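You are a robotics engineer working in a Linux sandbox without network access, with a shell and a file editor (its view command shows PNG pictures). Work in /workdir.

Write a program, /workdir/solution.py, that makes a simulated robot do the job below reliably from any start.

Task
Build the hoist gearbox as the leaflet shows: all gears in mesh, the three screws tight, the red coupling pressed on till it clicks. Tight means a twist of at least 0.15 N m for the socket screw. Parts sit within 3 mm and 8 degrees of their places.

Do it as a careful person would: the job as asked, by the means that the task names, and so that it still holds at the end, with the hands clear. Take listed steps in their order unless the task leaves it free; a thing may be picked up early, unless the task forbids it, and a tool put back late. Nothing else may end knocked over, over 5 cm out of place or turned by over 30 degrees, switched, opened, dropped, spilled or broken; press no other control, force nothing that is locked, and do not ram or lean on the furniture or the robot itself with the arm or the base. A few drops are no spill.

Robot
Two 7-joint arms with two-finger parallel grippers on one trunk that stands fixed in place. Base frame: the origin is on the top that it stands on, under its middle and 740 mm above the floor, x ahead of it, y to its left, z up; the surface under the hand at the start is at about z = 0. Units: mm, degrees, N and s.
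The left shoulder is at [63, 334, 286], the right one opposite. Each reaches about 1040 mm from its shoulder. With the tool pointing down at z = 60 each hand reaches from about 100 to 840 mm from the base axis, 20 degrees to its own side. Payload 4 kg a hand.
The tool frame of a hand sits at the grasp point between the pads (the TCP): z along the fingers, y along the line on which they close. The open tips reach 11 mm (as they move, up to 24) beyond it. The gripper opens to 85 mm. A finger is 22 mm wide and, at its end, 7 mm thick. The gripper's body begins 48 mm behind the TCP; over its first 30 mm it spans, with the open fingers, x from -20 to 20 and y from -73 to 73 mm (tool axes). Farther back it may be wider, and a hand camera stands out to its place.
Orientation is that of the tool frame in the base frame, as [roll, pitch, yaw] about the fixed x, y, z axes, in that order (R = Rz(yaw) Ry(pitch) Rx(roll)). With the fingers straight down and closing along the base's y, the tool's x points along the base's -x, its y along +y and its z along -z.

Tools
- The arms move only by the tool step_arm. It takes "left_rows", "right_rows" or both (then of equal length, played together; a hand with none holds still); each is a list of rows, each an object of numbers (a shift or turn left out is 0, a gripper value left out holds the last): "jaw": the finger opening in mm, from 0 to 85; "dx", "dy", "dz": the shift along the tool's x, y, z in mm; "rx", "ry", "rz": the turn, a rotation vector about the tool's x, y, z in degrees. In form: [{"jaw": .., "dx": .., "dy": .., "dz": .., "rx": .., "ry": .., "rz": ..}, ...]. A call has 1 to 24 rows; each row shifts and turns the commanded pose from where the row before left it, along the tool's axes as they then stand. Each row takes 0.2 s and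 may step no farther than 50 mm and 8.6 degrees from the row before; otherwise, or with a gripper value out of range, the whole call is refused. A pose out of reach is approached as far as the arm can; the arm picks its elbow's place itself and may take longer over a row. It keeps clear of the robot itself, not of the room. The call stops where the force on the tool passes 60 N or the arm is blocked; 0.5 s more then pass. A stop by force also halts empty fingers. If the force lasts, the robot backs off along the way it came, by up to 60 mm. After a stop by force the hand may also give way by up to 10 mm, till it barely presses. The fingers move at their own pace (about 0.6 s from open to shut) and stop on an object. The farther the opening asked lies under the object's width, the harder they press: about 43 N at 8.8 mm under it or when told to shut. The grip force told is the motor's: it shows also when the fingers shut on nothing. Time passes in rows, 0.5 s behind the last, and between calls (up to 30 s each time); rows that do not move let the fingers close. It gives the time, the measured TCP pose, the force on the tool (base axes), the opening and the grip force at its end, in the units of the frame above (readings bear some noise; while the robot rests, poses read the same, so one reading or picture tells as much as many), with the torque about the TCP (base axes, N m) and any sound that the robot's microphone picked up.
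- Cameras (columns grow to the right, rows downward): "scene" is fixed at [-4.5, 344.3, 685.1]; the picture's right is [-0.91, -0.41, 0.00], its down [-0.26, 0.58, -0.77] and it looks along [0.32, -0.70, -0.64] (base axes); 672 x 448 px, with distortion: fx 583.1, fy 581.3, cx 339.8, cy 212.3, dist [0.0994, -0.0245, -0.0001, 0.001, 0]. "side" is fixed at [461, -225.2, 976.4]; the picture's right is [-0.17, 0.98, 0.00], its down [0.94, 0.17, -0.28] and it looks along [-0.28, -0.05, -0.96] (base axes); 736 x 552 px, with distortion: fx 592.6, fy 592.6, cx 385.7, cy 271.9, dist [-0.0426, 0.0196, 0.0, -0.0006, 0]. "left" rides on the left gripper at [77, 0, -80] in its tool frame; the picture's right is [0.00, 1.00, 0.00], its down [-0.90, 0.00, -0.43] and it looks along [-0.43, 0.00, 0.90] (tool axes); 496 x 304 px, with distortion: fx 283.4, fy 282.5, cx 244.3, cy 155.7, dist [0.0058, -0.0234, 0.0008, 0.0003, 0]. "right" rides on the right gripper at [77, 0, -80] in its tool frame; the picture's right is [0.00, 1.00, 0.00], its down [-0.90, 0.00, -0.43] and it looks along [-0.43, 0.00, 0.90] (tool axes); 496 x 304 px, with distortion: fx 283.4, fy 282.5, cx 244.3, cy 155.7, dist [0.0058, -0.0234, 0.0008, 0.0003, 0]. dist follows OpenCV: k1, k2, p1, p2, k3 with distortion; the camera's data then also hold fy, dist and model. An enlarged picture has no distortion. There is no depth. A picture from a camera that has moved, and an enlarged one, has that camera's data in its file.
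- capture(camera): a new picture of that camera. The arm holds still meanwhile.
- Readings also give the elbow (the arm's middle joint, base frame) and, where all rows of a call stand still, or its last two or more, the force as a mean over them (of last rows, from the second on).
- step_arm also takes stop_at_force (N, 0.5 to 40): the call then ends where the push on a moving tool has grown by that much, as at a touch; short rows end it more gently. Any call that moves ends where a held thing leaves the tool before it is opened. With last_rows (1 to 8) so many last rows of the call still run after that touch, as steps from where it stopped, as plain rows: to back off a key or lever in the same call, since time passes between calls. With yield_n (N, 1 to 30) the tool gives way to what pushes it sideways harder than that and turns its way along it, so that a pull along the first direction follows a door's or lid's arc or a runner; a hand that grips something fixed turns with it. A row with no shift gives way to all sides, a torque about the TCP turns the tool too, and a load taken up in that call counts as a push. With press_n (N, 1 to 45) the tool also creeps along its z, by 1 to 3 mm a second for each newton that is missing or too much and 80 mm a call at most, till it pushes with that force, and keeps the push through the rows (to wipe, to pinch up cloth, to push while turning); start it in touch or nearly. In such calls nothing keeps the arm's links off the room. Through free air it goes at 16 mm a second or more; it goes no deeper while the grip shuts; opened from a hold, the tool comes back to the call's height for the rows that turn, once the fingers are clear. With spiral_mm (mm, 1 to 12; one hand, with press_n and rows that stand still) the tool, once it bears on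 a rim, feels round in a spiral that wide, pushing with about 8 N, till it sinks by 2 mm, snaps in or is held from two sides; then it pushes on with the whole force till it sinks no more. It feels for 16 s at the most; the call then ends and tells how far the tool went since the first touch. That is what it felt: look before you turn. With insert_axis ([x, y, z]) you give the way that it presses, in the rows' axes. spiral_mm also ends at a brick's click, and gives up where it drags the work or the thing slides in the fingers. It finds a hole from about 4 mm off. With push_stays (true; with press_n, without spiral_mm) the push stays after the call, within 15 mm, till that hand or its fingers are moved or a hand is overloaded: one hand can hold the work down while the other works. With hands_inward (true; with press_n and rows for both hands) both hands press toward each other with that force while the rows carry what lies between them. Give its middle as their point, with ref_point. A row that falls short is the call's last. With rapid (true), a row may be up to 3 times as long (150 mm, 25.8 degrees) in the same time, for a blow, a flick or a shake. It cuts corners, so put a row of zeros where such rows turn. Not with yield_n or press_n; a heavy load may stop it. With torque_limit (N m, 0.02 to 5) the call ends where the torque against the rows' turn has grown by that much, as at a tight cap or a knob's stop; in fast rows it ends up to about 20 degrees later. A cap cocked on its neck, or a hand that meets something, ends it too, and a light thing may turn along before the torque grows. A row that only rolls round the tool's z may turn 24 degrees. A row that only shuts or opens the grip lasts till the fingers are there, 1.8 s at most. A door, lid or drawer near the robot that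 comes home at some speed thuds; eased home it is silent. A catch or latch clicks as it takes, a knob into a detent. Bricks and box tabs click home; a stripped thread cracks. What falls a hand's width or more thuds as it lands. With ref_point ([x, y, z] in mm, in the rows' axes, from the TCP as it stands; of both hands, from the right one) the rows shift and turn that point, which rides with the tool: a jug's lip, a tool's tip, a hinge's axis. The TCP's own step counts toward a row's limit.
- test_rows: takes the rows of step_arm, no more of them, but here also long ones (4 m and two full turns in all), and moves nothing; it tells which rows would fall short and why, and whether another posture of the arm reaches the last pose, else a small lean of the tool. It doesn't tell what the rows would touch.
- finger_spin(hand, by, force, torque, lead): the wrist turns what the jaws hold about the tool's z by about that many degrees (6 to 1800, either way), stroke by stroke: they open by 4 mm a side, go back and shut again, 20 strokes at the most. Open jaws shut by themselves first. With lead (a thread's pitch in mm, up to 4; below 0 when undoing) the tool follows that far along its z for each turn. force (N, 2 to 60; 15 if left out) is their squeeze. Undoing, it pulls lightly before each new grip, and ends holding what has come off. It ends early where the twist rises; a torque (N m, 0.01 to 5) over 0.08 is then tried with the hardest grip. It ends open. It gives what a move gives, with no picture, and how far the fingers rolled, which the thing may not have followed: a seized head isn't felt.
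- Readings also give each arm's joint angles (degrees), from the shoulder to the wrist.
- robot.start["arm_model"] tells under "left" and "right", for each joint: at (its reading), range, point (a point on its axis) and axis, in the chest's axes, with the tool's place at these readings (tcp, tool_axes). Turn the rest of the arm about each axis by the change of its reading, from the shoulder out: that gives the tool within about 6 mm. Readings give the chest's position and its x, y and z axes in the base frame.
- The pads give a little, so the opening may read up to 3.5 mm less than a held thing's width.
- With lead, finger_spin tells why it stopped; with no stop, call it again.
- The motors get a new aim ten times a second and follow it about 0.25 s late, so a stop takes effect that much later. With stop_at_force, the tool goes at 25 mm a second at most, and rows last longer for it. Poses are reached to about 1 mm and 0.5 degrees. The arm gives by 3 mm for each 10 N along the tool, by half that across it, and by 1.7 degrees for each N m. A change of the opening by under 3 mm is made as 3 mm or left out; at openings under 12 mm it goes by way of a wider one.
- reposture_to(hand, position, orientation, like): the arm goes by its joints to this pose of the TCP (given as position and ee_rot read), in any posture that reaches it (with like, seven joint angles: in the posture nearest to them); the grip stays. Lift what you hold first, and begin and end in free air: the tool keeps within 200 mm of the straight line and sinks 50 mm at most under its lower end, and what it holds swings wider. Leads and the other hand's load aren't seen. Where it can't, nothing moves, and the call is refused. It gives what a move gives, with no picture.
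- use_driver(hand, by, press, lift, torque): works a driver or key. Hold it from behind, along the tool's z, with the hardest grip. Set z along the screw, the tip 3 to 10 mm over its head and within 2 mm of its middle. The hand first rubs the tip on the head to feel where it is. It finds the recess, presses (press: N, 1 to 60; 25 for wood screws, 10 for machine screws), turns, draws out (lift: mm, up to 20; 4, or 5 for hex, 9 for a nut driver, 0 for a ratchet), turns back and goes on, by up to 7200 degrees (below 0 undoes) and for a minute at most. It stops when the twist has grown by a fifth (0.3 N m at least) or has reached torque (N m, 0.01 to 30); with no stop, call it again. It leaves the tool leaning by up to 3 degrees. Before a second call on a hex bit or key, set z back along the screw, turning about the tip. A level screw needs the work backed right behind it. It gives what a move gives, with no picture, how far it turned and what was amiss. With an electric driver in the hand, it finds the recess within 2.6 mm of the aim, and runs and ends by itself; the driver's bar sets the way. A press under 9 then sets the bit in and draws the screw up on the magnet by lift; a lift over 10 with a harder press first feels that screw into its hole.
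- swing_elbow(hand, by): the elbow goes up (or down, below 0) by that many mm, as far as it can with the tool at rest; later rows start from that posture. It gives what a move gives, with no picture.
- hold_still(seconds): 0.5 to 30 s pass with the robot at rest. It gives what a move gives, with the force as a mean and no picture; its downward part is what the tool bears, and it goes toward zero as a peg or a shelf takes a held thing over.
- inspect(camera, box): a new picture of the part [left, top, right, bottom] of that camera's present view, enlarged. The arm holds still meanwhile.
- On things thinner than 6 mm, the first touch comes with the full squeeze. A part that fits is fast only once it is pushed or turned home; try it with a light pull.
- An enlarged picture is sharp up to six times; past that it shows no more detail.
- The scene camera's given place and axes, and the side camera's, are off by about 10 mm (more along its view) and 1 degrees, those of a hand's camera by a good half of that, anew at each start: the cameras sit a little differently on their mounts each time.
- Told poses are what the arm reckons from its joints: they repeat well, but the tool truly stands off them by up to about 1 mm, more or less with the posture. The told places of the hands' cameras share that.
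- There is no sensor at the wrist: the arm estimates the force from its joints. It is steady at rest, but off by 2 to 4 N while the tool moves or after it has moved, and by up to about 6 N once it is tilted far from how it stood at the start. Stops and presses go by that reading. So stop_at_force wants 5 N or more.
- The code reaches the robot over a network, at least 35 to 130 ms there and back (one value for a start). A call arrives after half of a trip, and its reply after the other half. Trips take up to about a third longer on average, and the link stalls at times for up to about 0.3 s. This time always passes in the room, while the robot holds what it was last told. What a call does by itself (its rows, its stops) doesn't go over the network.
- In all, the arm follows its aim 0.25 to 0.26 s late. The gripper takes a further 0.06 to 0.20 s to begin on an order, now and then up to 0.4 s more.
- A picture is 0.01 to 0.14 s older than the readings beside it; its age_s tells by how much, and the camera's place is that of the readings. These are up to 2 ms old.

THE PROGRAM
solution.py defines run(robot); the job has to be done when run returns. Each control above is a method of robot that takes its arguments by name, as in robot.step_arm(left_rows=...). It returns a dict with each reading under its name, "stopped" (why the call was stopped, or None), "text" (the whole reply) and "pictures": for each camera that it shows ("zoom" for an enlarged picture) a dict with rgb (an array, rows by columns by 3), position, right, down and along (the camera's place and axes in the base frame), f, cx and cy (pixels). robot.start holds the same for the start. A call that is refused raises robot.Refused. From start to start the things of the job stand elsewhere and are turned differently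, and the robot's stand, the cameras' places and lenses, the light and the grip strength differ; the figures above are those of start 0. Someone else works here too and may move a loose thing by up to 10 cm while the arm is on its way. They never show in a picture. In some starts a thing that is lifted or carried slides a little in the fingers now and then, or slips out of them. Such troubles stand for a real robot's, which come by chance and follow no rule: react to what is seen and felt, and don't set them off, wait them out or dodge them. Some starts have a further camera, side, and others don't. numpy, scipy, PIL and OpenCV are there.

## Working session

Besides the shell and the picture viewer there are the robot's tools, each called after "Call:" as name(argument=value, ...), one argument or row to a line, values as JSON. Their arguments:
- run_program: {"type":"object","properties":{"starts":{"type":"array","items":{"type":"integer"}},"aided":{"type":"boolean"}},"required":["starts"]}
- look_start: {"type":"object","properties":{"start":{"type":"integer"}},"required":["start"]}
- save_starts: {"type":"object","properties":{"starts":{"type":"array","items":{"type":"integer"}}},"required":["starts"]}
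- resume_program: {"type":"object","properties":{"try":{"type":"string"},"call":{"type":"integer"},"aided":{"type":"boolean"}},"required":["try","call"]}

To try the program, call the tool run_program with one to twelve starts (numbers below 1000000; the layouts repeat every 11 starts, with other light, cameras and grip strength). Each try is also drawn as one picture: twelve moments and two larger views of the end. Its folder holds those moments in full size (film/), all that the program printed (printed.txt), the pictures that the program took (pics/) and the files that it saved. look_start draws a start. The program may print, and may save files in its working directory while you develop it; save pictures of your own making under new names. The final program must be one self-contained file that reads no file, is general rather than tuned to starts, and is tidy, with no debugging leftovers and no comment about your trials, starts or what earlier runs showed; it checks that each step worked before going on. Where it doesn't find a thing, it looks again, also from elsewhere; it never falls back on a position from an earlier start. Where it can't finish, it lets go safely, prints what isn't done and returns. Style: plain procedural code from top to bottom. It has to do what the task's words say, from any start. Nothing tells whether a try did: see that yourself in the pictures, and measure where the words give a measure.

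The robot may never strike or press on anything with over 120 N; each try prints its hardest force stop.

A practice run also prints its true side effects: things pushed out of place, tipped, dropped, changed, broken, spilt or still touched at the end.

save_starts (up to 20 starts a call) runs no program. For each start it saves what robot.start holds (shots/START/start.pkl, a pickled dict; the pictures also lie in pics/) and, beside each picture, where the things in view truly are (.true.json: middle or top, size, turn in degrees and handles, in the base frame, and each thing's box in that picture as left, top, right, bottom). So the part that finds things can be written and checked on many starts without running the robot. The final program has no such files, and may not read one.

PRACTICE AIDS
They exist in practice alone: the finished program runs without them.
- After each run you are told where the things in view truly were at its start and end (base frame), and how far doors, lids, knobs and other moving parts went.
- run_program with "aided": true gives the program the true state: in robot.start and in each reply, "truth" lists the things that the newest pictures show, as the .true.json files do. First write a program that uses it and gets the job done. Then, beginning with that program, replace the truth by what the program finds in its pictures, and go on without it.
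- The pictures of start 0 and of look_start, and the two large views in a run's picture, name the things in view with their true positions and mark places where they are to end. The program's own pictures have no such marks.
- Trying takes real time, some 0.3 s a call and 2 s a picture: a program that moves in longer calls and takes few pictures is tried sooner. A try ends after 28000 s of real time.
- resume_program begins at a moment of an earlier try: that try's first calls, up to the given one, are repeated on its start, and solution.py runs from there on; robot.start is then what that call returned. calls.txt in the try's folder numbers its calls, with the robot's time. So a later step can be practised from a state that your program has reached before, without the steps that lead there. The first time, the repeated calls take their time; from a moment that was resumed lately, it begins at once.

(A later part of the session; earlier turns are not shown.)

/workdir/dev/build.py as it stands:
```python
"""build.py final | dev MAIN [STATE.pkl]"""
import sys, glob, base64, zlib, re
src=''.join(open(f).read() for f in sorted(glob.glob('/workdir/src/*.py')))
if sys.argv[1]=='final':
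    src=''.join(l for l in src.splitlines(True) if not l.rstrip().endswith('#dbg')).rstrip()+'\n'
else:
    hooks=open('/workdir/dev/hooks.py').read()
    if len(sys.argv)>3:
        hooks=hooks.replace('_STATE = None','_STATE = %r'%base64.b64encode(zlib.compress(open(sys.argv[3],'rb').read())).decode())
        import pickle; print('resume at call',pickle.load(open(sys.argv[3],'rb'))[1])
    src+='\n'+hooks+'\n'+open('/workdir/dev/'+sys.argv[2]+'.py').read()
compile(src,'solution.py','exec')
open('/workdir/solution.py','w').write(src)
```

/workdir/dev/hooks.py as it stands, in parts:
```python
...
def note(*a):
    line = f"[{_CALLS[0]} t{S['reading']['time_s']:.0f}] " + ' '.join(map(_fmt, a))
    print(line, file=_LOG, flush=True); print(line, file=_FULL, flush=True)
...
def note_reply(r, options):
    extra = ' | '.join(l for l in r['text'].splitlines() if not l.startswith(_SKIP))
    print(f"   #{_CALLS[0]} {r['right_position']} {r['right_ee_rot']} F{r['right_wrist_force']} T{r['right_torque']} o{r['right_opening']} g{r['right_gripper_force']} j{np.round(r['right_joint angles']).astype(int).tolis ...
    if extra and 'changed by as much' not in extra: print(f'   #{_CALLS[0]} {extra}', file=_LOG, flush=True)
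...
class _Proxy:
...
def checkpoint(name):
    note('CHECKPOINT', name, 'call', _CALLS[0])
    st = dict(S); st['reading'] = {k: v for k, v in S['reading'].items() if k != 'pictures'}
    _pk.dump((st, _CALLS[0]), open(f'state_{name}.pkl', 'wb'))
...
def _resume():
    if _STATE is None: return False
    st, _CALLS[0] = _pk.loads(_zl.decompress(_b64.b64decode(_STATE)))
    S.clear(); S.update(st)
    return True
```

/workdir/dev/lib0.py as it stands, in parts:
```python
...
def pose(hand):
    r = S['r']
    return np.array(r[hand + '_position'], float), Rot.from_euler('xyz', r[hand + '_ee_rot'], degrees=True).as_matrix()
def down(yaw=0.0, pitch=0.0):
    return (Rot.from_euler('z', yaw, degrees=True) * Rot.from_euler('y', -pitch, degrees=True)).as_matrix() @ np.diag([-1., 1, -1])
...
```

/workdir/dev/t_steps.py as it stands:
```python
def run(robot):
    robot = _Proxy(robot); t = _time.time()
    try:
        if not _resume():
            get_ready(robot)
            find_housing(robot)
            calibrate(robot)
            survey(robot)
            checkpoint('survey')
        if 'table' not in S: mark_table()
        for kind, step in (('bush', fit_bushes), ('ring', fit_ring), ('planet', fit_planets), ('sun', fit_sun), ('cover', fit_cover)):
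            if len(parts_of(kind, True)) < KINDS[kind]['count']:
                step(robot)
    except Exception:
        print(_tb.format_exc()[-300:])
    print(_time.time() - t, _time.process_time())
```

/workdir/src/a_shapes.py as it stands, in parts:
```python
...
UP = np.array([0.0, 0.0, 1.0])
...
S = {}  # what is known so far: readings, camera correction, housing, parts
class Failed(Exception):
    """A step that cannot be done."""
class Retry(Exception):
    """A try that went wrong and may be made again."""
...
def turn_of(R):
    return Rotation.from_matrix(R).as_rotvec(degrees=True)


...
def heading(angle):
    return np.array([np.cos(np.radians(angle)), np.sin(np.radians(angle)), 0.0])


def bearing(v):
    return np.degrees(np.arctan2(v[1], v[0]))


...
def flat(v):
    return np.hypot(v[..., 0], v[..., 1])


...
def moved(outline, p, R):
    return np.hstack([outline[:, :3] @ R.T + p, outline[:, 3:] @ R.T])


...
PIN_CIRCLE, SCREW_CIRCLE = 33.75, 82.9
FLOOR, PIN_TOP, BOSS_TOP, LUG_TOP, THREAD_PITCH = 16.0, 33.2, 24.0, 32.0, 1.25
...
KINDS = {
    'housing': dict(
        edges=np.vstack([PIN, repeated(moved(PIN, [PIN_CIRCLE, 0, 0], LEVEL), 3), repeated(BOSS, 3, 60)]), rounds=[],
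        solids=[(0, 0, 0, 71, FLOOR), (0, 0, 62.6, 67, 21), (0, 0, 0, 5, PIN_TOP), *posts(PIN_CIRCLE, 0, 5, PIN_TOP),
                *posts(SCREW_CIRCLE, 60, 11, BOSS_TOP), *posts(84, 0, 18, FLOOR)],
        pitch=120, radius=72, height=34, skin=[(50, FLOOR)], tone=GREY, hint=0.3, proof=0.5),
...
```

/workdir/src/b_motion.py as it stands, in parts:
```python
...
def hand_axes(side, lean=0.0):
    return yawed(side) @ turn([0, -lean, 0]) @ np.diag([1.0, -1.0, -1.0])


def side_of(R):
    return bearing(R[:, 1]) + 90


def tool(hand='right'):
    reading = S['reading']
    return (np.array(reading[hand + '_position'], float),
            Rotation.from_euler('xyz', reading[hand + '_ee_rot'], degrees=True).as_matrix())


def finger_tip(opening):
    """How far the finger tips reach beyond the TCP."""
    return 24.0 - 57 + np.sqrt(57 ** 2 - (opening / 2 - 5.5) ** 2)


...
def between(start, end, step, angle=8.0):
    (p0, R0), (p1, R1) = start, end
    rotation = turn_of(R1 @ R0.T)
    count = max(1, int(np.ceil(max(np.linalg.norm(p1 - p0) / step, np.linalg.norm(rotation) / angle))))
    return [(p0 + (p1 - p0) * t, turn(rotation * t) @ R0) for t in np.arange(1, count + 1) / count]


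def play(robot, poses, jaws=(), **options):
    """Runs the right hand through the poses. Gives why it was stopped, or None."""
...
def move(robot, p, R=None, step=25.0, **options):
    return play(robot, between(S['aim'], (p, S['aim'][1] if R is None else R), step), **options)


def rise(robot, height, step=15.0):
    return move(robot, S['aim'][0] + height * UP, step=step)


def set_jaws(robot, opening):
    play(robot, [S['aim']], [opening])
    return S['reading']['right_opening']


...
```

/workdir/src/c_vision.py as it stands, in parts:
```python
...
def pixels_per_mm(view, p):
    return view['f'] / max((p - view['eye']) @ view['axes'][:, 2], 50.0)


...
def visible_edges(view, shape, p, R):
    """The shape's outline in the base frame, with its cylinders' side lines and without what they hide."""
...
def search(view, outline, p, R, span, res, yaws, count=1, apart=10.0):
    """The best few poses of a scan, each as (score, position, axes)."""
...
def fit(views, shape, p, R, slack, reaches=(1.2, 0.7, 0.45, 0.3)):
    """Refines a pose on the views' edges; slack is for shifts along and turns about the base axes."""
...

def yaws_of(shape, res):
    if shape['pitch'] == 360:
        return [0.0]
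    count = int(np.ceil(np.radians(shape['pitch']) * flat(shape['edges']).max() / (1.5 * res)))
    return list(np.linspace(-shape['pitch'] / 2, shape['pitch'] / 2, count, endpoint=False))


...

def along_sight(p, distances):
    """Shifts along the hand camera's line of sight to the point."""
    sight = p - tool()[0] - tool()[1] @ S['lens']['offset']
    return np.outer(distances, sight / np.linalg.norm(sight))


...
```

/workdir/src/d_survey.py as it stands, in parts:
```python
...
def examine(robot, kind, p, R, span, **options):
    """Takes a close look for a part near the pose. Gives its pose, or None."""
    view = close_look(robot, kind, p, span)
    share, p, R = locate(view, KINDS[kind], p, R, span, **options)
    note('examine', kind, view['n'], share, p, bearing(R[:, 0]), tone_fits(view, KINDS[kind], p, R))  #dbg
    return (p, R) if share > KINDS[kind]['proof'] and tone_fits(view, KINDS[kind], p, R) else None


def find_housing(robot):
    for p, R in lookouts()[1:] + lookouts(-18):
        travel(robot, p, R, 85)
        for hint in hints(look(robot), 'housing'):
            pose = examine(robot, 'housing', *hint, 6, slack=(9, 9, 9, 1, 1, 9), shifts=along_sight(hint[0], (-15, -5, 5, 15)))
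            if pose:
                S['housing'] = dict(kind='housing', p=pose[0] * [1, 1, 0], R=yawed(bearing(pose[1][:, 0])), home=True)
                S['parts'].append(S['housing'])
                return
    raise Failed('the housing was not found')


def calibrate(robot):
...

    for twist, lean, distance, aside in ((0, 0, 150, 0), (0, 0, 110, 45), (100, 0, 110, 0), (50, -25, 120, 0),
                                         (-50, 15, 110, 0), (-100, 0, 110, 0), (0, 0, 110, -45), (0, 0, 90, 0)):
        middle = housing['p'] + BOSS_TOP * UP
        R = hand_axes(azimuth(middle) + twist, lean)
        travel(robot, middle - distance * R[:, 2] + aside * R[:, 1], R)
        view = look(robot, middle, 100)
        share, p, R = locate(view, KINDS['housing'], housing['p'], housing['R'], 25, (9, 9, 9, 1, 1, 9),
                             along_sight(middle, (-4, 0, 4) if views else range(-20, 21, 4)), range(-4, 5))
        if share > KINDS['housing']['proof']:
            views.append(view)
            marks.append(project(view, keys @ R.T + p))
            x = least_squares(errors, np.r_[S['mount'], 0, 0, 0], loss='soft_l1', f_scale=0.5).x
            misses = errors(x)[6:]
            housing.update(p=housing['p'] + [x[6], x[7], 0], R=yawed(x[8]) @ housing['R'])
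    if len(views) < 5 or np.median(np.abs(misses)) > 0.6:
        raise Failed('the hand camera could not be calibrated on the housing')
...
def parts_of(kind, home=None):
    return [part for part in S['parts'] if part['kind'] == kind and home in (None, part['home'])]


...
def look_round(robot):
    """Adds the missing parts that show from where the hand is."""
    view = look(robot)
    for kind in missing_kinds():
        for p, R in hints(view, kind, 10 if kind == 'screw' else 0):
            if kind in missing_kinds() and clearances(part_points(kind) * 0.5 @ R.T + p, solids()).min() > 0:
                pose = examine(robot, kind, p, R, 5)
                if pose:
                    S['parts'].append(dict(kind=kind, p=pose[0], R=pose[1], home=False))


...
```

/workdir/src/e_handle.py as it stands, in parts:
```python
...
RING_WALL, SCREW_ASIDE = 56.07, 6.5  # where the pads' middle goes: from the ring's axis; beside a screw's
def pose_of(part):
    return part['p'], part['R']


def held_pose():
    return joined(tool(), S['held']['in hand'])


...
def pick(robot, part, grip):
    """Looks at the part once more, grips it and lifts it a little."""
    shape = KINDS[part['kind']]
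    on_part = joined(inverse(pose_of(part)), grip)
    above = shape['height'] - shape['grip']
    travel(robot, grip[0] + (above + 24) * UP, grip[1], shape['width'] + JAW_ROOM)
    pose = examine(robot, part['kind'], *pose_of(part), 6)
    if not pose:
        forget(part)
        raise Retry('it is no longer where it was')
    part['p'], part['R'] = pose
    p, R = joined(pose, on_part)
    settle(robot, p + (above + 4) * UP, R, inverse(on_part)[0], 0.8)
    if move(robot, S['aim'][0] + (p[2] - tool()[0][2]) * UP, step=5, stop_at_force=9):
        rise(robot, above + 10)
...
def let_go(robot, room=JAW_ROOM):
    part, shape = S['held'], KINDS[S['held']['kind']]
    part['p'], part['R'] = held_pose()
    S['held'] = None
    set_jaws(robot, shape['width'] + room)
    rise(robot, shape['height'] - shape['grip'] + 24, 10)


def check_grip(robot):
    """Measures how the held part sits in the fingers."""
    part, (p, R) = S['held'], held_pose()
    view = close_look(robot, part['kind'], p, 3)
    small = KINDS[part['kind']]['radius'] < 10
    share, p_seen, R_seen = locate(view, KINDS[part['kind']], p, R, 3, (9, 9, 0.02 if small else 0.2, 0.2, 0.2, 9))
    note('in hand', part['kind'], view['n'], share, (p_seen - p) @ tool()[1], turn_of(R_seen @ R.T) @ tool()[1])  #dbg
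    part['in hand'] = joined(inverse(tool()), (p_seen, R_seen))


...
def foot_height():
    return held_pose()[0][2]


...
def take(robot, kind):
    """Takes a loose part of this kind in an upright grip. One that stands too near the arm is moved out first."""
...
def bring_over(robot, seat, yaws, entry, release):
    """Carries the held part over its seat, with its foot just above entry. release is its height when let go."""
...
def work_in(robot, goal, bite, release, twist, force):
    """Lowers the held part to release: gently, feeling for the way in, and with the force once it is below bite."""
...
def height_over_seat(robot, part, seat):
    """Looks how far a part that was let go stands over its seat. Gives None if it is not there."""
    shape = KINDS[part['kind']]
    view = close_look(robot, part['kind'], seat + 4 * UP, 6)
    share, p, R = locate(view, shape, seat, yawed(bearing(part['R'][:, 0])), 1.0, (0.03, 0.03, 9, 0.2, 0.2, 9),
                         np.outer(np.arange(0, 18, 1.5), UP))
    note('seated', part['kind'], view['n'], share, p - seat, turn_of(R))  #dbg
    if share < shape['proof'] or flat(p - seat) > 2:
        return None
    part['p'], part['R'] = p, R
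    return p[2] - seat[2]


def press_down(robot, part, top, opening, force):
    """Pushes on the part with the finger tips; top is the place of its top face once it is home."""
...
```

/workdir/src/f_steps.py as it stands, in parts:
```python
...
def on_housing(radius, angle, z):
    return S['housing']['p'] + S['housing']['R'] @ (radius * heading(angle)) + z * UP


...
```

```bash
cd /workdir && sed -n 28,125p runs/019_start0/full.txt | cut -c1-170; cat runs/019_start0/printed.txt | tail -5; ls runs/019_start0
```

```text
   #409 [297.3, -12.3, 57.5] [180.0, 0.0, 79.9] F[0.2, 0.4, 1.3] T[0.02, 0.13, -0.25] o16.7 g0.0 j[47, 34, -8, 115, 9, 32, 18]  
   #410 [299.4, -13.3, 57.7] [-179.8, 0.0, 51.3] F[0.2, 3.2, 1.1] T[-0.38, 0.17, 0.17] o16.7 g0.0 j[52, 34, -1, 115, 0, 31, -2] {'torque_limit': 0.4} stopped in row 15 (r
   #411 [299.5, -13.3, 57.6] [-179.8, 0.0, 51.3] F[0.1, 3.1, 1.1] T[-0.38, 0.15, 0.18] o16.7 g0.1 j[52, 34, -1, 115, 0, 31, -2]  
[411 t804] grip 17 0.40 stopped in row 15 (right hand): the torque grew by the amount asked; the commanded pose is now the measured one -8.79 -0.25 0.17 0.18 [0.2, 3.2, 1
   #412 [299.5, -13.3, 57.6] [-179.8, 0.0, 51.3] F[0.2, 3.1, 1.1] T[-0.39, 0.15, 0.16] o16.7 g0.1 j[52, 34, -1, 115, 0, 31, -2]  
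   #413 [296.8, -12.8, 57.7] [180.0, 0.0, 80.0] F[-0.3, 1.0, 0.2] T[-0.13, -0.12, -0.13] o16.7 g0.1 j[47, 34, -9, 115, 9, 32, 18]  
   #414 [296.8, -12.7, 57.8] [180.0, 0.0, 80.0] F[-0.4, 1.0, 0.1] T[-0.15, -0.13, -0.13] o16.7 g0.0 j[47, 34, -9, 115, 9, 32, 18]  
   #415 [300.7, -14.5, 57.3] [179.9, 0.2, 40.0] F[-2.4, 1.7, 0.2] T[-0.24, -0.16, -0.02] o16.7 g0.0 j[54, 34, 2, 115, -2, 32, -10] {'torque_limit': 0.55} 
   #416 [300.9, -14.6, 57.5] [179.9, 0.2, 40.1] F[-2.3, 1.7, 0.2] T[-0.25, -0.13, -0.03] o16.7 g0.0 j[54, 34, 2, 115, -2, 32, -10]  
[416 t812] grip 17 0.55 None -19.99 -0.13 -0.02 -0.03 [-2.4, 1.7, 0.2] 0.00
   #417 [300.8, -14.6, 57.4] [179.9, 0.2, 40.1] F[-2.4, 1.7, 0.2] T[-0.25, -0.15, -0.02] o16.7 g0.2 j[54, 34, 2, 115, -2, 32, -10]  
   #418 [297.0, -12.1, 57.4] [179.8, 0.0, 80.1] F[0.1, 1.9, 1.0] T[-0.3, -0.14, 0.07] o16.7 g0.1 j[47, 34, -9, 115, 10, 32, 17]  
   #419 [297.1, -12.1, 57.5] [179.8, 0.0, 80.1] F[1.0, 2.1, 0.9] T[-0.21, -0.1, -0.01] o12.7 g42.8 j[47, 34, -9, 115, 10, 32, 17]  
   #420 [299.3, -12.5, 58.5] [179.9, 0.0, 62.5] F[0.8, 3.0, 0.3] T[-0.4, 0.28, -0.11] o11.6 g43.0 j[50, 34, -4, 115, 5, 32, 5] {'torque_limit': 0.1} stopped in row 11 (ri
   #421 [299.2, -12.6, 58.3] [179.9, 0.1, 62.5] F[-0.7, 3.6, -0.3] T[-0.45, 0.08, -0.16] o16.5 g0.1 j[50, 34, -4, 115, 5, 32, 5]  
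[421 t820] grip 0 0.10 stopped in row 11 (right hand): the torque grew by the amount asked; the commanded pose is now the measured one 2.41 -0.01 -0.11 -0.16 [0.8, 3.0, 0
   #423 [299.3, -12.5, 58.5] [179.9, 0.0, 62.5] F[-0.7, 3.5, -0.3] T[-0.44, 0.09, -0.19] o16.5 g0.0 j[50, 34, -4, 115, 5, 32, 5]  
   #424 [296.5, -12.1, 57.8] [179.8, 0.0, 80.3] F[0.0, 1.4, 0.0] T[-0.17, 0.16, -0.18] o16.5 g0.0 j[47, 34, -9, 115, 10, 32, 17]  
   #425 [297.2, -12.1, 57.8] [179.7, 0.0, 80.2] F[2.2, 1.4, -0.5] T[-0.21, 0.06, -0.22] o12.7 g43.5 j[47, 34, -9, 115, 10, 32, 17]  
   #426 [298.7, -12.0, 58.2] [179.8, 0.0, 69.3] F[0.2, 2.9, 1.2] T[-0.42, -0.27, -0.1] o11.6 g41.9 j[48, 34, -6, 115, 7, 32, 9] {'torque_limit': 0.15} stopped in row 6 (r
   #427 [298.7, -12.0, 58.1] [179.8, 0.0, 69.8] F[0.2, 2.8, 1.6] T[-0.39, 0.01, 0.05] o16.7 g0.1 j[48, 34, -7, 115, 7, 32, 10]  
[427 t827] grip 0 0.15 stopped in row 6 (right hand): the torque grew by the amount asked; the commanded pose is now the measured one 9.71 -0.22 -0.10 0.05 [0.2, 2.9, 1.2
   #429 [298.7, -12.0, 58.1] [179.8, 0.0, 69.8] F[0.1, 2.8, 1.6] T[-0.4, 0.01, 0.1] o16.7 g0.0 j[48, 34, -7, 115, 7, 32, 10]  
   #430 [296.6, -11.9, 57.8] [-179.8, 0.3, 80.3] F[-0.2, 0.2, 0.4] T[0.1, 0.1, -0.02] o16.7 g0.0 j[46, 34, -10, 114, 10, 32, 17]  
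   #431 [297.3, -11.8, 57.9] [-179.9, 0.3, 80.2] F[2.0, -0.4, 1.1] T[0.04, 0.14, -0.1] o12.7 g42.6 j[46, 34, -10, 114, 10, 32, 17]  
   #432 [299.3, -12.4, 58.8] [179.8, 0.2, 62.2] F[0.4, 0.7, 1.0] T[-0.18, -0.21, -0.06] o11.6 g42.9 j[50, 34, -5, 114, 5, 32, 4] {'torque_limit': 0.2} stopped in row 11 (
   #433 [299.2, -12.5, 58.6] [179.8, 0.2, 62.3] F[-0.7, 1.1, 1.0] T[-0.25, -0.07, -0.17] o16.5 g0.0 j[50, 34, -5, 114, 5, 32, 4]  
[433 t834] grip 0 0.20 stopped in row 11 (right hand): the torque grew by the amount asked; the commanded pose is now the measured one 2.21 -0.10 -0.06 -0.17 [0.4, 0.7, 1
   #435 [299.3, -12.4, 58.8] [179.8, 0.2, 62.3] F[-0.6, 1.1, 1.1] T[-0.25, -0.06, -0.15] o16.5 g0.0 j[50, 34, -5, 114, 5, 32, 4]  
   #436 [296.5, -12.0, 58.0] [-180.0, -0.1, 79.9] F[-1.2, 0.7, 0.3] T[-0.06, -0.17, -0.18] o16.5 g0.1 j[46, 34, -10, 115, 11, 32, 17]  
   #437 [297.2, -12.0, 57.9] [179.9, -0.1, 79.8] F[0.6, 0.2, 1.8] T[-0.24, -0.15, -0.12] o12.7 g42.8 j[46, 34, -10, 115, 11, 32, 16]  
   #438 [298.9, -12.7, 58.9] [179.8, 0.0, 64.3] F[-0.9, 0.8, 1.4] T[-0.06, -0.06, 0.02] o11.6 g42.9 j[49, 34, -5, 115, 6, 32, 5] {'torque_limit': 0.3} stopped in row 9 (r
   #439 [298.8, -12.8, 58.8] [179.8, 0.0, 64.3] F[-1.3, 2.1, -0.7] T[-0.11, -0.04, 0.1] o17.6 g0.0 j[49, 34, -6, 115, 6, 32, 5]  
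[439 t842] grip 0 0.30 stopped in row 9 (right hand): the torque grew by the amount asked; the commanded pose is now the measured one 4.21 -0.12 0.02 0.10 [-0.9, 0.8, 1.4
   #441 [298.9, -12.7, 58.8] [179.8, 0.0, 64.3] F[-1.4, 2.0, -0.9] T[-0.08, -0.07, 0.11] o17.6 g0.0 j[49, 34, -6, 115, 6, 32, 5]  
   #442 [296.7, -11.8, 57.7] [179.8, 0.0, 80.2] F[-0.6, 1.4, 0.1] T[-0.23, 0.08, 0.04] o17.6 g0.0 j[46, 34, -10, 115, 11, 32, 16]  
   #443 [297.2, -11.9, 57.7] [179.7, -0.1, 80.1] F[0.9, 1.8, -0.4] T[-0.29, 0.0, -0.09] o12.7 g43.3 j[46, 34, -10, 115, 11, 32, 16]  
   #444 [299.6, -12.2, 58.8] [180.0, 0.1, 61.5] F[-0.3, 1.0, 0.6] T[-0.43, -0.3, 0.13] o11.6 g42.8 j[49, 34, -5, 114, 6, 32, 3] {'torque_limit': 0.4} stopped in row 11 (r
   #445 [299.5, -12.2, 58.8] [180.0, 0.1, 61.5] F[-1.7, 1.0, -0.6] T[-0.28, -0.31, 0.05] o16.5 g0.1 j[49, 34, -5, 114, 6, 32, 3]  
[445 t850] grip 0 0.40 stopped in row 11 (right hand): the torque grew by the amount asked; the commanded pose is now the measured one 1.41 -0.09 0.13 0.05 [-0.3, 1.0, 0.
   #447 [299.6, -12.2, 58.8] [180.0, 0.1, 61.5] F[-1.6, 1.0, -0.5] T[-0.29, -0.3, 0.04] o16.5 g0.0 j[49, 34, -5, 114, 6, 32, 3]  
   #448 [296.9, -12.4, 57.9] [179.9, 0.1, 79.8] F[0.1, 0.3, -1.4] T[0.03, 0.15, -0.08] o16.5 g0.0 j[46, 34, -10, 115, 11, 32, 16]  
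   #449 [297.1, -12.4, 58.0] [179.8, 0.0, 79.7] F[0.7, 0.4, -0.2] T[-0.08, 0.14, -0.06] o12.7 g42.3 j[46, 34, -10, 115, 11, 32, 16]  
   #450 [301.1, -14.2, 58.6] [179.9, 0.1, 40.4] F[0.9, 0.0, 1.3] T[-0.29, -0.07, 0.28] o13.2 g43.2 j[53, 34, 0, 115, 0, 32, -12] {'torque_limit': 0.55} 
   #451 [300.2, -14.4, 57.5] [179.9, 0.1, 39.7] F[-0.4, 0.4, -2.1] T[-0.15, -0.05, 0.0] o16.7 g0.0 j[53, 34, 0, 115, 0, 32, -12]  
[451 t861] grip 0 0.55 None -20.39 -0.06 0.28 0.00 [0.9, 0.0, 1.3] 43.20
   #453 [296.8, -12.0, 57.8] [179.9, 0.0, 79.9] F[-1.6, 1.4, 0.2] T[-0.37, -0.12, 0.07] o16.7 g0.1 j[46, 34, -11, 115, 12, 32, 16]  
   #454 [296.8, -12.0, 57.9] [179.9, -0.1, 79.9] F[-1.6, 1.5, 0.1] T[-0.36, -0.13, 0.05] o16.7 g0.0 j[46, 34, -11, 115, 12, 32, 16]  
   #455 [296.8, -12.0, 57.9] [179.9, -0.1, 79.9] F[-1.6, 1.5, 0.1] T[-0.37, -0.12, 0.04] o16.7 g0.1 j[46, 34, -11, 115, 12, 32, 16]  
   #456 [296.8, -12.0, 57.9] [179.9, -0.1, 79.9] F[-1.6, 1.4, 0.1] T[-0.37, -0.14, 0.06] o16.7 g0.0 j[46, 34, -11, 115, 12, 32, 16]  
   #457 [296.9, -11.8, 57.9] [-179.7, 0.2, 78.8] F[-0.6, 1.3, 0.2] T[-0.25, 0.0, -0.02] o16.7 g0.0 j[45, 34, -11, 114, 11, 32, 15]  
   #458 [296.9, -12.0, 57.5] [-180.0, 0.1, 78.0] F[-0.6, 1.4, -0.2] T[-0.26, 0.2, 0.08] o16.7 g0.1 j[46, 34, -10, 115, 11, 32, 14]  
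   #459 [296.9, -12.1, 57.3] [-179.9, 0.1, 77.0] F[-0.6, 1.6, 0.1] T[-0.27, 0.13, 0.11] o16.7 g0.0 j[46, 34, -10, 115, 11, 32, 14]  
   #460 [297.0, -12.1, 57.3] [-180.0, 0.1, 76.1] F[-0.3, 2.3, -0.2] T[-0.33, 0.16, 0.03] o16.7 g0.1 j[46, 34, -10, 115, 10, 32, 13]  
   #461 [297.0, -12.1, 57.3] [180.0, 0.1, 75.1] F[-0.4, 2.0, -0.4] T[-0.28, 0.07, -0.03] o16.7 g0.0 j[46, 34, -10, 115, 10, 32, 12]  
   #462 [297.1, -12.2, 57.2] [-180.0, 0.1, 73.8] F[-1.4, 1.8, 0.5] T[-0.31, -0.05, 0.11] o16.7 g0.1 j[46, 34, -9, 115, 10, 32, 11]  
   #463 [297.1, -12.2, 57.2] [-179.9, 0.1, 72.9] F[-1.8, 1.3, 0.6] T[-0.27, -0.08, 0.12] o16.7 g0.0 j[47, 34, -9, 115, 10, 32, 11]  
   #464 [297.0, -12.1, 57.2] [-179.9, 0.1, 71.9] F[-1.2, 2.6, 0.8] T[-0.38, -0.05, 0.15] o16.7 g0.1 j[47, 34, -9, 115, 9, 32, 10]  
   #465 [297.1, -12.2, 57.2] [180.0, 0.1, 70.9] F[-0.9, 2.6, 1.2] T[-0.36, -0.04, 0.14] o16.7 g0.1 j[47, 34, -8, 115, 9, 32, 9]  
   #466 [297.6, -12.0, 57.2] [-179.9, 0.1, 69.9] F[-2.0, 2.0, 0.3] T[-0.26, -0.17, -0.02] o16.7 g0.1 j[47, 34, -8, 115, 9, 32, 9]  
   #467 [297.6, -12.0, 57.3] [-180.0, 0.1, 68.9] F[-1.4, 1.9, -0.3] T[-0.29, -0.14, 0.03] o16.7 g0.0 j[47, 34, -8, 115, 8, 32, 8]  
   #468 [297.9, -13.3, 57.5] [-180.0, 0.1, 67.9] F[-1.4, 2.6, 0.2] T[-0.37, -0.13, 0.05] o16.7 g0.1 j[48, 34, -8, 115, 8, 32, 7]  
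[468 t876] 17 [[-0.29 -0.09 -0.09  0.01  0.01 -0.29 -0.19 -0.19 -0.19 -0.19 -0.19 -0.19]
 [-0.02  0.08  0.11  0.03 -0.03  0.11  0.12  0.15  0.14 -0.02  0.03  0.05]]
   #469 [297.9, -13.2, 57.5] [-180.0, 0.1, 67.9] F[-1.5, 2.7, 0.3] T[-0.37, -0.13, 0.04] o16.7 g0.1 j[48, 34, -8, 115, 8, 32, 7]  
   #470 [296.5, -11.8, 57.5] [-180.0, 0.0, 79.9] F[-0.6, 0.8, 0.2] T[-0.11, -0.08, 0.07] o16.7 g0.1 j[45, 34, -11, 115, 12, 32, 16]  
   #471 [297.5, -12.1, 57.4] [-180.0, 0.0, 79.8] F[2.2, 0.9, 0.5] T[-0.21, 0.06, -0.06] o12.7 g43.0 j[45, 34, -11, 115, 12, 32, 16]  
   #472 [297.5, -12.1, 57.4] [179.9, -0.1, 79.0] F[3.0, 1.6, 0.0] T[-0.16, -0.01, -0.01] o12.7 g42.9 j[46, 34, -10, 115, 12, 32, 15]  
   #473 [297.7, -12.0, 57.4] [-179.9, 0.1, 78.0] F[2.3, 1.4, -0.1] T[-0.31, -0.22, 0.03] o12.7 g43.2 j[46, 34, -10, 114, 11, 32, 14]  
   #474 [297.8, -12.0, 57.5] [179.9, -0.1, 77.0] F[3.0, 1.9, 0.2] T[-0.46, -0.05, 0.03] o12.7 g42.3 j[46, 34, -10, 115, 11, 32, 14]  
   #475 [297.9, -12.1, 57.5] [179.8, -0.2, 75.9] F[2.5, 1.4, 0.6] T[-0.43, -0.05, -0.01] o12.7 g42.4 j[46, 34, -10, 115, 11, 32, 13]  
   #476 [298.1, -11.8, 57.4] [-179.9, 0.0, 74.9] F[2.7, 1.5, 0.3] T[-0.23, -0.05, 0.06] o12.4 g42.7 j[46, 34, -10, 115, 10, 32, 12]  
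   #477 [298.1, -11.9, 57.4] [-180.0, -0.1, 74.1] F[3.0, 1.0, -0.1] T[-0.11, 0.09, -0.03] o12.4 g42.6 j[46, 34, -9, 115, 10, 32, 12]  
   #478 [298.1, -12.0, 57.4] [179.9, -0.1, 73.1] F[3.7, 0.8, -0.2] T[-0.09, 0.05, -0.12] o12.4 g43.1 j[47, 34, -9, 115, 10, 32, 11]  
   #479 [298.4, -12.1, 57.4] [-180.0, 0.0, 71.7] F[3.8, 0.6, -0.3] T[-0.13, 0.06, -0.16] o12.4 g42.2 j[47, 34, -9, 115, 9, 32, 10]  
   #480 [298.4, -12.1, 57.5] [179.9, -0.1, 71.1] F[3.8, 0.7, 0.6] T[-0.23, 0.12, -0.27] o11.9 g42.3 j[47, 34, -8, 115, 9, 31, 9]  
   #481 [298.6, -12.1, 57.5] [-179.9, 0.0, 70.0] F[4.1, 0.9, -0.2] T[-0.14, 0.12, -0.25] o11.9 g42.9 j[47, 34, -8, 115, 9, 32, 9]  
   #482 [298.7, -12.1, 57.7] [179.9, -0.1, 68.8] F[3.7, 1.6, 0.0] T[-0.17, 0.1, -0.23] o11.9 g42.8 j[47, 34, -8, 115, 8, 32, 8]  
   #483 [298.8, -12.1, 57.7] [-180.0, 0.0, 67.8] F[2.6, 1.5, 0.2] T[-0.16, -0.08, -0.28] o11.9 g42.8 j[47, 34, -8, 115, 8, 32, 7]  
[483 t890] 0 [[-0.09 -0.09 -0.09 -0.19 -0.19  0.01  0.01 -0.39  0.01 -0.09 -0.29 -0.29]
 [-0.01  0.03  0.03 -0.01  0.06 -0.03 -0.12 -0.16 -0.27 -0.25 -0.23 -0.28]]
143.24300241470337 0.832775685
calls.txt
film
film.png
full.txt
log.txt
pics
printed.txt
solution.py
v000.pkl
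v001.pkl
v002.pkl
v003.pkl
v004.pkl
v005.pkl
```

View /workdir/v/m.png

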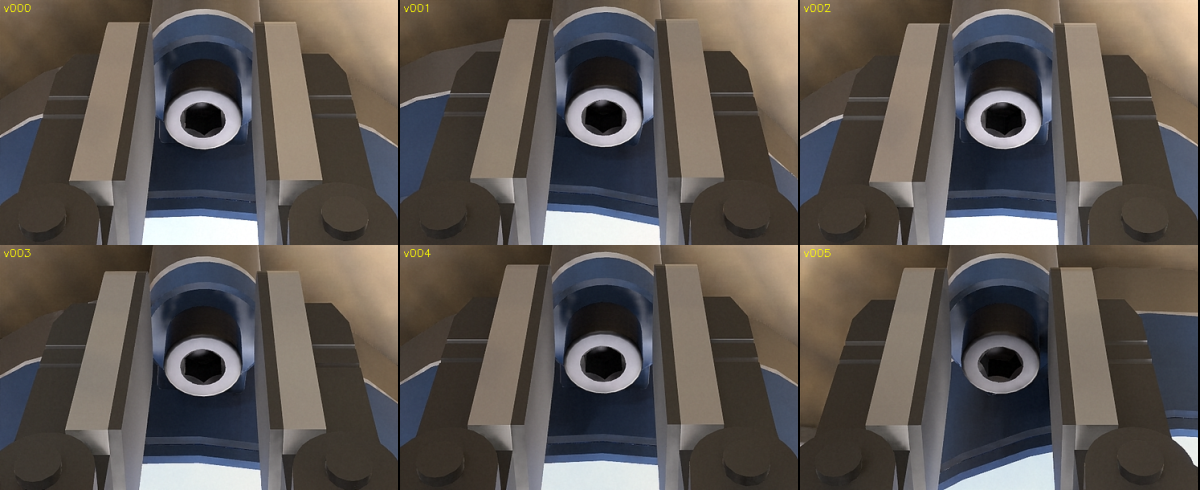

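```bash
cd /workdir && cat > dev/t_screw2.py <<'E'
def run(robot):
    robot = _Proxy(robot); t = _time.time()
    try:
        _resume()
        seat = on_housing(SCREW_CIRCLE, 60, FLOOR)
        out = bearing(seat - S['housing']['p'])
        def at(angle, z=16.3, aside=6.5):
            return (np.r_[seat[:2], z + 17.5 + finger_tip(13)] + aside * heading(out + angle), hand_axes(out + angle))
        move(robot, *at(-20), step=8)
        for rep in range(3):
            set_jaws(robot, 17)
            play(robot, between(S['aim'], at(24), 5, 8) + [at(24)])
            set_jaws(robot, 0)
            ts = []
            for a in np.arange(20, -25, -4):
                play(robot, [at(a)])
                ts.append((side_of(tool()[1]) - out - a, S['reading']['right_torque'][2], S['reading']['right_opening']))
            note(rep, '\n', np.array(ts).T)
        for tq in (0.15, 0.25, 0.4, 0.8):
            set_jaws(robot, 19)
            play(robot, between(S['aim'], at(7, aside=0), 3, 8) + [at(7, aside=0)])
            r = S['reading'] = robot.finger_spin(hand='right', by=14, force=43, torque=tq, lead=1.25)
            note_reply(r, tq)
            S['aim'] = tool()
            note(tq, side_of(tool()[1]) - out)
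    except Exception:
        print(_tb.format_exc()[-300:])
    print(_time.time() - t, _time.process_time())
E
python3 dev/build.py dev t_screw2 runs/018_start0/state_screw_done.pkl
```

```text
resume at call 385
```

Call:
resume_program(
  try="runs/018_start0",
  call=385,
)

```text
start 0: the program ran to its end; ended at 848 s after 58 calls; force stops 0; side effects: none; picture: runs/020_start0/film.png
truly, at the start (base frame, mm): bronze bush middle [171.0, -205.0, 8.0], turned -59.0 degrees; bronze bush middle [225.0, -207.0, 8.0], turned -126.0 degrees; bronze bush middle [214.0, -304.0, 8.0], turned -116.0 degrees; bronze bush middle [222.0, -260.0, 8.0], turned -102.0 degrees; planet gear middle [136.0, -145.0, 8.0], turned -75.0 degrees; planet gear middle [135.0, -263.0, 8.0], turned -94.0 degrees; planet gear middle [179.0, -367.0, 8.0], turned -65.0 degrees; sun gear shaft middle [210.0, -486.0, 38.0], turned -81.0 degrees; ring gear middle [371.0, -463.0, 9.0], turned -82.0 degrees; gearbox cover middle [384.0, -280.0, 27.0], turned -30.0 degrees; socket screw middle [395.0, -35.0, 22.0], turned -90.0 degrees; socket screw middle [395.0, -75.0, 22.0], turned -90.0 degrees; socket screw middle [395.0, -115.0, 22.0], turned -90.0 degrees; drive coupling middle [266.0, -501.0, 15.0], turned -87.0 degrees; leaflet middle [584.0, -215.0, 133.0], turned -90.0 degrees; hex key middle [455.0, -75.0, 13.0], turned -90.0 degrees
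truly, at the end (base frame, mm): sun gear shaft middle [255.0, -90.0, 54.0], turned 6.0 degrees; gearbox cover middle [243.0, -90.0, 43.0], turned -90.0 degrees; socket screw middle [297.0, -18.0, 28.0], turned -90.0 degrees; socket screw middle [395.0, -75.0, 22.0], turned -90.0 degrees; socket screw middle [395.0, -115.0, 22.0], turned -90.0 degrees; drive coupling middle [266.0, -501.0, 15.0], turned -87.0 degrees; hex key middle [455.0, -75.0, 13.0], turned -90.0 degrees; thrust washer middle [420.0, 145.0, 12.0], turned -90.0 degrees; grease seal middle [420.0, 215.0, 15.0], turned -90.0 degrees; wheel nut middle [260.0, 315.0, 12.0], turned -90.0 degrees; leaflet middle [584.0, -215.0, 133.0], turned -90.0 degrees; ball bearing middle [180.0, 320.0, 8.0], turned -90.0 degrees; wheel hub middle [400.0, 345.0, 34.0], turned -90.0 degrees; brake disc middle [390.0, 530.0, 10.0], turned -70.0 degrees; leaflet middle [584.0, 305.0, 133.0], turned -90.0 degrees; ball bearing middle [180.0, 395.0, 8.0], turned -90.0 degrees
135.02197885513306 0.724289834
```

```bash
cd /workdir && cat runs/020_start0/log.txt; tail -16 runs/020_start0/full.txt | cut -c1-170
```

```text
[401 t769] 0 
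 [[ 0.11 -0.19 -0.39 -0.19  0.31  0.61  0.61  0.71  0.51  0.31  0.41  0.11]
 [ 0.02 -0.03  0.04  0.01  0.18  0.36  0.43  0.28  0.25  0.12  0.16  0.11]
 [12.7  12.4  11.9  11.6  11.6  11.9  11.9  12.4  12.7  12.7  13.2  13.2 ]]
[416 t783] 1 
 [[ 0.21  0.01 -0.19 -0.19  0.11  0.61  0.81  0.41  0.41  0.61  0.61  0.21]
 [ 0.01 -0.08  0.   -0.06  0.09  0.35  0.33  0.39  0.26  0.15  0.17  0.16]
 [12.7  12.4  12.4  11.9  11.6  11.6  11.9  12.4  12.4  12.7  12.7  13.2 ]]
[431 t798] 2 
 [[ 0.21  0.21 -0.29 -0.29 -0.09  0.71  0.61  0.41  0.71  0.51  0.61  0.41]
 [ 0.04 -0.05 -0.1  -0.18 -0.09  0.11  0.42  0.32  0.26  0.22  0.34  0.14]
 [12.7  12.7  12.4  11.9  11.6  11.6  11.9  12.4  12.4  12.7  12.7  13.2 ]]
   #434 fingers rolled: 1.0 | strokes: 2 | stopped: the twist at the wrist rose to the torque asked for
[434 t812] 0.15 0.41
   #437 fingers rolled: 1.0 | strokes: 2 | stopped: the twist at the wrist rose to the torque asked for
[437 t826] 0.25 -1.79
   #440 fingers rolled: 14.0 | strokes: 2
[440 t841] 0.40 -16.29
   #443 fingers rolled: 14.0 | strokes: 1
[443 t848] 0.80 -6.99
   #432 [300.9, -14.8, 57.5] [179.9, 0.0, 36.0] F[-0.5, 0.3, 0.0] T[-0.04, -0.29, -0.08] o18.9 g0.0 j[56, 34, 4, 115, -4, 31, -12]  
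   #433 [295.2, -19.0, 57.8] [179.8, -0.1, 66.8] F[-0.6, 1.9, -2.1] T[-0.27, -0.1, -0.05] o18.9 g0.1 j[50, 33, -4, 116, 5, 30, 9]  
   #434 [295.3, -19.2, 59.2] [179.8, -0.1, 60.5] F[-0.1, 0.6, 0.1] T[-0.01, 0.14, -0.14] o18.4 g0.0 j[51, 33, -3, 116, 3, 31, 4] 0.15 fingers rolled: 1.0 | strokes: 2 | s
[434 t812] 0.15 0.41
   #435 [295.3, -19.2, 59.1] [179.8, -0.1, 60.5] F[-0.2, 0.6, 0.1] T[0.0, 0.13, -0.14] o18.4 g0.0 j[51, 33, -3, 116, 3, 31, 4]  
   #436 [295.7, -18.6, 57.6] [-179.9, 0.3, 66.8] F[-0.3, 0.6, -0.1] T[-0.06, 0.12, -0.07] o18.4 g0.0 j[49, 34, -5, 116, 5, 31, 9]  
   #437 [295.7, -18.7, 58.9] [179.8, -0.2, 58.3] F[-1.1, 1.7, 1.0] T[-0.13, -0.17, -0.1] o18.4 g0.1 j[51, 33, -2, 116, 3, 30, 3] 0.25 fingers rolled: 1.0 | strokes: 2 | s
[437 t826] 0.25 -1.79
   #438 [295.8, -18.6, 58.9] [179.8, -0.2, 58.3] F[-1.1, 1.8, 1.0] T[-0.16, -0.19, -0.12] o18.4 g0.0 j[51, 33, -2, 116, 3, 30, 3]  
   #439 [296.0, -18.3, 57.7] [-180.0, -0.1, 67.2] F[-2.0, 1.7, 1.1] T[-0.35, -0.15, -0.07] o18.4 g0.1 j[49, 34, -5, 116, 6, 31, 9]  
   #440 [296.9, -17.6, 59.1] [-179.8, -0.2, 43.8] F[-0.5, 2.1, 1.8] T[0.23, -0.28, -0.03] o18.4 g0.0 j[52, 33, -1, 116, 0, 31, -9] 0.4 fingers rolled: 14.0 | strokes: 2
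[440 t841] 0.40 -16.29
   #441 [296.9, -17.6, 59.1] [-179.8, -0.2, 43.8] F[-0.4, 2.3, 1.9] T[0.23, -0.29, -0.05] o18.4 g0.0 j[52, 33, -1, 116, 0, 31, -9]  
   #442 [295.6, -19.0, 57.5] [179.9, 0.2, 67.1] F[1.0, 2.5, -0.1] T[-0.08, 0.15, -0.09] o18.4 g0.2 j[48, 34, -7, 116, 8, 31, 7]  
   #443 [295.8, -19.0, 57.7] [-180.0, 0.1, 53.1] F[-0.2, 2.2, -0.5] T[-0.08, -0.02, 0.03] o18.9 g0.1 j[50, 33, -3, 116, 4, 31, -3] 0.8 fingers rolled: 14.0 | strokes: 1
[443 t848] 0.80 -6.99
```

```bash
cd /workdir && python3 - <<'E'
s=open('src/c_vision.py').read()
old=s[s.index('def yaws_of'):s.index('def along_sight')]
new='''def yaws_of(shape, res, sway=180.0):
    if shape['pitch'] == 360:
        return [0.0]
    half = min(shape['pitch'] / 2, sway)
    count = int(np.ceil(np.radians(2 * half) * flat(shape['edges']).max() / (1.5 * res)))
    return np.linspace(-half, half, count, endpoint=False)


def locate(view, shape, p, R, span, slack=(9, 9, 0.3, 0, 0, 9), shifts=(0,), sway=180.0):
    """Finds a shape within span and sway of a pose, which may also be off by one of the shifts.
    Gives the agreement and the pose."""
    res = max(0.3, 1.1 / pixels_per_mm(view, p), shape['radius'] / 70)
    outline = moved(visible_edges(view, shape, p, R), -p @ R, R.T)
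    _, p, R = max((search(view, outline, p + shift, R, span, res, yaws_of(shape, res, sway))[0] for shift in shifts),
                  key=lambda found: found[0])
    slack = np.multiply(slack, [1, 1, 1, 1, 1, shape['pitch'] < 360])
    return fit([view], shape, p, R, slack, np.array([2, 1.3, 1, 0.6]) * max(res, 0.45))


'''
s=s.replace(old,new)
open('src/c_vision.py','w').write(s)
s=open('src/d_survey.py').read()
s=s.replace("range(-20, 21, 4)), range(-4, 5))","range(-20, 21, 4)), 4.5)")
s=s.replace("pose = examine(robot, kind, p, R, 5)","pose = examine(robot, kind, p, R, 5, sway=max(8, 400 / KINDS[kind]['radius']))")
s=s.replace("shifts=along_sight(hint[0], (-15, -5, 5, 15)))","shifts=along_sight(hint[0], (-15, -5, 5, 15)), sway=8)")
open('src/d_survey.py','w').write(s)
s=open('src/e_handle.py').read()
s=s.replace("pose = examine(robot, part['kind'], *pose_of(part), 6)","pose = examine(robot, part['kind'], *pose_of(part), 6, sway=12)")
s=s.replace("0.2, 0.2, 9))\n    note('in hand'","0.2, 0.2, 9), sway=12)\n    note('in hand'")
s=s.replace("np.outer(np.arange(0, 18, 1.5), UP))","np.outer(np.arange(0, 18, 1.5), UP), max(4, 260 / shape['radius']))")
open('src/e_handle.py','w').write(s)
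E
cat >> src/f_steps.py <<'E'
STROKE, SCREW_OPENING, TIGHT = 24.0, 17.0, 0.22


def screw_grip(seat, height, angle):
    """The tool's pose on a screw that stands so high over its seat; at angle 0 the fingers face away from the cover."""
    side = bearing(seat - S['housing']['p']) + angle
    lift = max(height, 0.3) + KINDS['screw']['grip'] + finger_tip(KINDS['screw']['width'])
    return seat + lift * UP + SCREW_ASIDE * heading(side), hand_axes(side)


def drive_screw(robot, seat, height, strokes):
    """Turns the screw in by short strokes, since the cover leaves the fingers little room, and follows it down."""
    poses, jaws = [], []
    for _ in range(strokes):
        poses += [screw_grip(seat, height, STROKE * end) for end in (-1, 0, 1, 1, 1, 0)]
        height -= THREAD_PITCH * STROKE / 180
        poses += [screw_grip(seat, height, -STROKE)] * 2
        jaws += [SCREW_OPENING, None, None, None, 0, None, None, None]
    if play(robot, poses, jaws, rapid=True):
        raise Retry('the fingers met something')
    set_jaws(robot, SCREW_OPENING)


def screw_twist(robot, seat, height):
    """One slow stroke. Gives the greatest twist in N m, from the torque reading and from how far the wrist gives."""
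    move(robot, *screw_grip(seat, height, STROKE))
    slack, twists = turn_of(tool()[1] @ S['aim'][1].T)[2], []
    set_jaws(robot, 0)
    for angle in np.linspace(STROKE, -STROKE, 11)[1:]:
        move(robot, *screw_grip(seat, height, angle))
        twists.append((S['reading']['right_torque'][2] + (turn_of(tool()[1] @ S['aim'][1].T)[2] - slack) / 1.7) / 2)
    set_jaws(robot, SCREW_OPENING)
    note('twists', slack, np.array(twists))  #dbg
    return np.convolve(twists, [0.5, 0.5]).max()


def tighten(robot, part, seat):
    for _ in range(10):
        height = height_over_seat(robot, part, seat)
        if height is None:
            raise Retry('the screw is not in its hole')
        drive_screw(robot, seat, height, int(np.clip(height / (THREAD_PITCH * STROKE / 180) + 5, 5, 24)))
        if height < 1.0 and screw_twist(robot, seat, 0) > TIGHT:
            return
    raise Failed('a screw does not get tight')


def fit_screws(robot):
    for angle in (60, 180, 300)[len(parts_of('screw', True)):]:
        seat = on_housing(SCREW_CIRCLE, angle, FLOOR)
        part = take(robot, 'screw')
        yaw = bearing(seat - S['housing']['p']) + bearing(held_pose()[1][:, 0]) - side_of(tool()[1])
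        goal = bring_over(robot, seat, [yaw], LUG_TOP, BOSS_TOP)
        if not work_in(robot, goal, LUG_TOP - 4, BOSS_TOP - 0.5, 0, 8):
            raise Failed('stuck')
        move(robot, *screw_grip(seat, foot_height() - FLOOR - 0.8, -STROKE))
        part['p'], part['R'] = held_pose()
        S['held'] = None
        set_jaws(robot, SCREW_OPENING)
        tighten(robot, part, seat)
        rise(robot, 35)
        part['home'] = True
        checkpoint('screw' + str(len(parts_of('screw', True))))  #dbg


def fit_coupling(robot):
    seat = on_housing(0, 0, 72)
    part = take(robot, 'coupling')
    goal = bring_over(robot, seat, bearing(S['housing']['R'][:, 0]) + np.array([0, 120, 240]), 92.2, 72)
    checkpoint('coupling_over')  #dbg
    work_in(robot, goal, 89, 72, 0, 30)
    let_go(robot, 5)
    height = height_over_seat(robot, part, seat)
    press_down(robot, part, seat + 29 * UP, 0, 40)
    height = height_over_seat(robot, part, seat)
    part['home'] = True
E
sed -i "s/('cover', fit_cover))/('cover', fit_cover), ('screw', fit_screws), ('coupling', fit_coupling))/" dev/t_steps.py
python3 dev/build.py dev t_steps runs/015_start0/state_cover1.pkl
```

```text
resume at call 322
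```

Call:
resume_program(
  try="runs/015_start0",
  call=322,
)

```text
start 0: the program ran to its end; ended at 1178 s after 206 calls; force stops 0; side effects: none; picture: runs/021_start0/film.png
truly, at the start (base frame, mm): bronze bush middle [171.0, -205.0, 8.0], turned -59.0 degrees; bronze bush middle [225.0, -207.0, 8.0], turned -126.0 degrees; bronze bush middle [214.0, -304.0, 8.0], turned -116.0 degrees; bronze bush middle [222.0, -260.0, 8.0], turned -102.0 degrees; planet gear middle [136.0, -145.0, 8.0], turned -75.0 degrees; planet gear middle [135.0, -263.0, 8.0], turned -94.0 degrees; planet gear middle [179.0, -367.0, 8.0], turned -65.0 degrees; sun gear shaft middle [210.0, -486.0, 38.0], turned -81.0 degrees; ring gear middle [371.0, -463.0, 9.0], turned -82.0 degrees; gearbox cover middle [384.0, -280.0, 27.0], turned -30.0 degrees; socket screw middle [395.0, -35.0, 22.0], turned -90.0 degrees; socket screw middle [395.0, -75.0, 22.0], turned -90.0 degrees; socket screw middle [395.0, -115.0, 22.0], turned -90.0 degrees; drive coupling middle [266.0, -501.0, 15.0], turned -87.0 degrees; leaflet middle [584.0, -215.0, 133.0], turned -90.0 degrees; hex key middle [455.0, -75.0, 13.0], turned -90.0 degrees
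truly, at the end (base frame, mm): gearbox cover middle [244.0, -90.0, 43.0], turned -90.0 degrees; socket screw middle [296.0, -18.0, 28.0], turned -85.0 degrees; socket screw middle [172.0, -90.0, 28.0], turned 14.0 degrees; socket screw middle [297.0, -162.0, 28.0], turned 143.0 degrees; drive coupling middle [255.0, -90.0, 91.0], turned 0.0 degrees; hex key middle [455.0, -75.0, 13.0], turned -90.0 degrees; thrust washer middle [420.0, 145.0, 12.0], turned -90.0 degrees; leaflet middle [584.0, -215.0, 133.0], turned -90.0 degrees; grease seal middle [420.0, 215.0, 15.0], turned -90.0 degrees; brake disc middle [390.0, 530.0, 10.0], turned -70.0 degrees; wheel hub middle [400.0, 345.0, 34.0], turned -90.0 degrees; wheel nut middle [260.0, 315.0, 12.0], turned -90.0 degrees; ball bearing middle [180.0, 395.0, 8.0], turned -90.0 degrees; leaflet middle [584.0, 305.0, 133.0], turned -90.0 degrees; ball bearing middle [180.0, 320.0, 8.0], turned -90.0 degrees
734.270485162735 20.778024553
```

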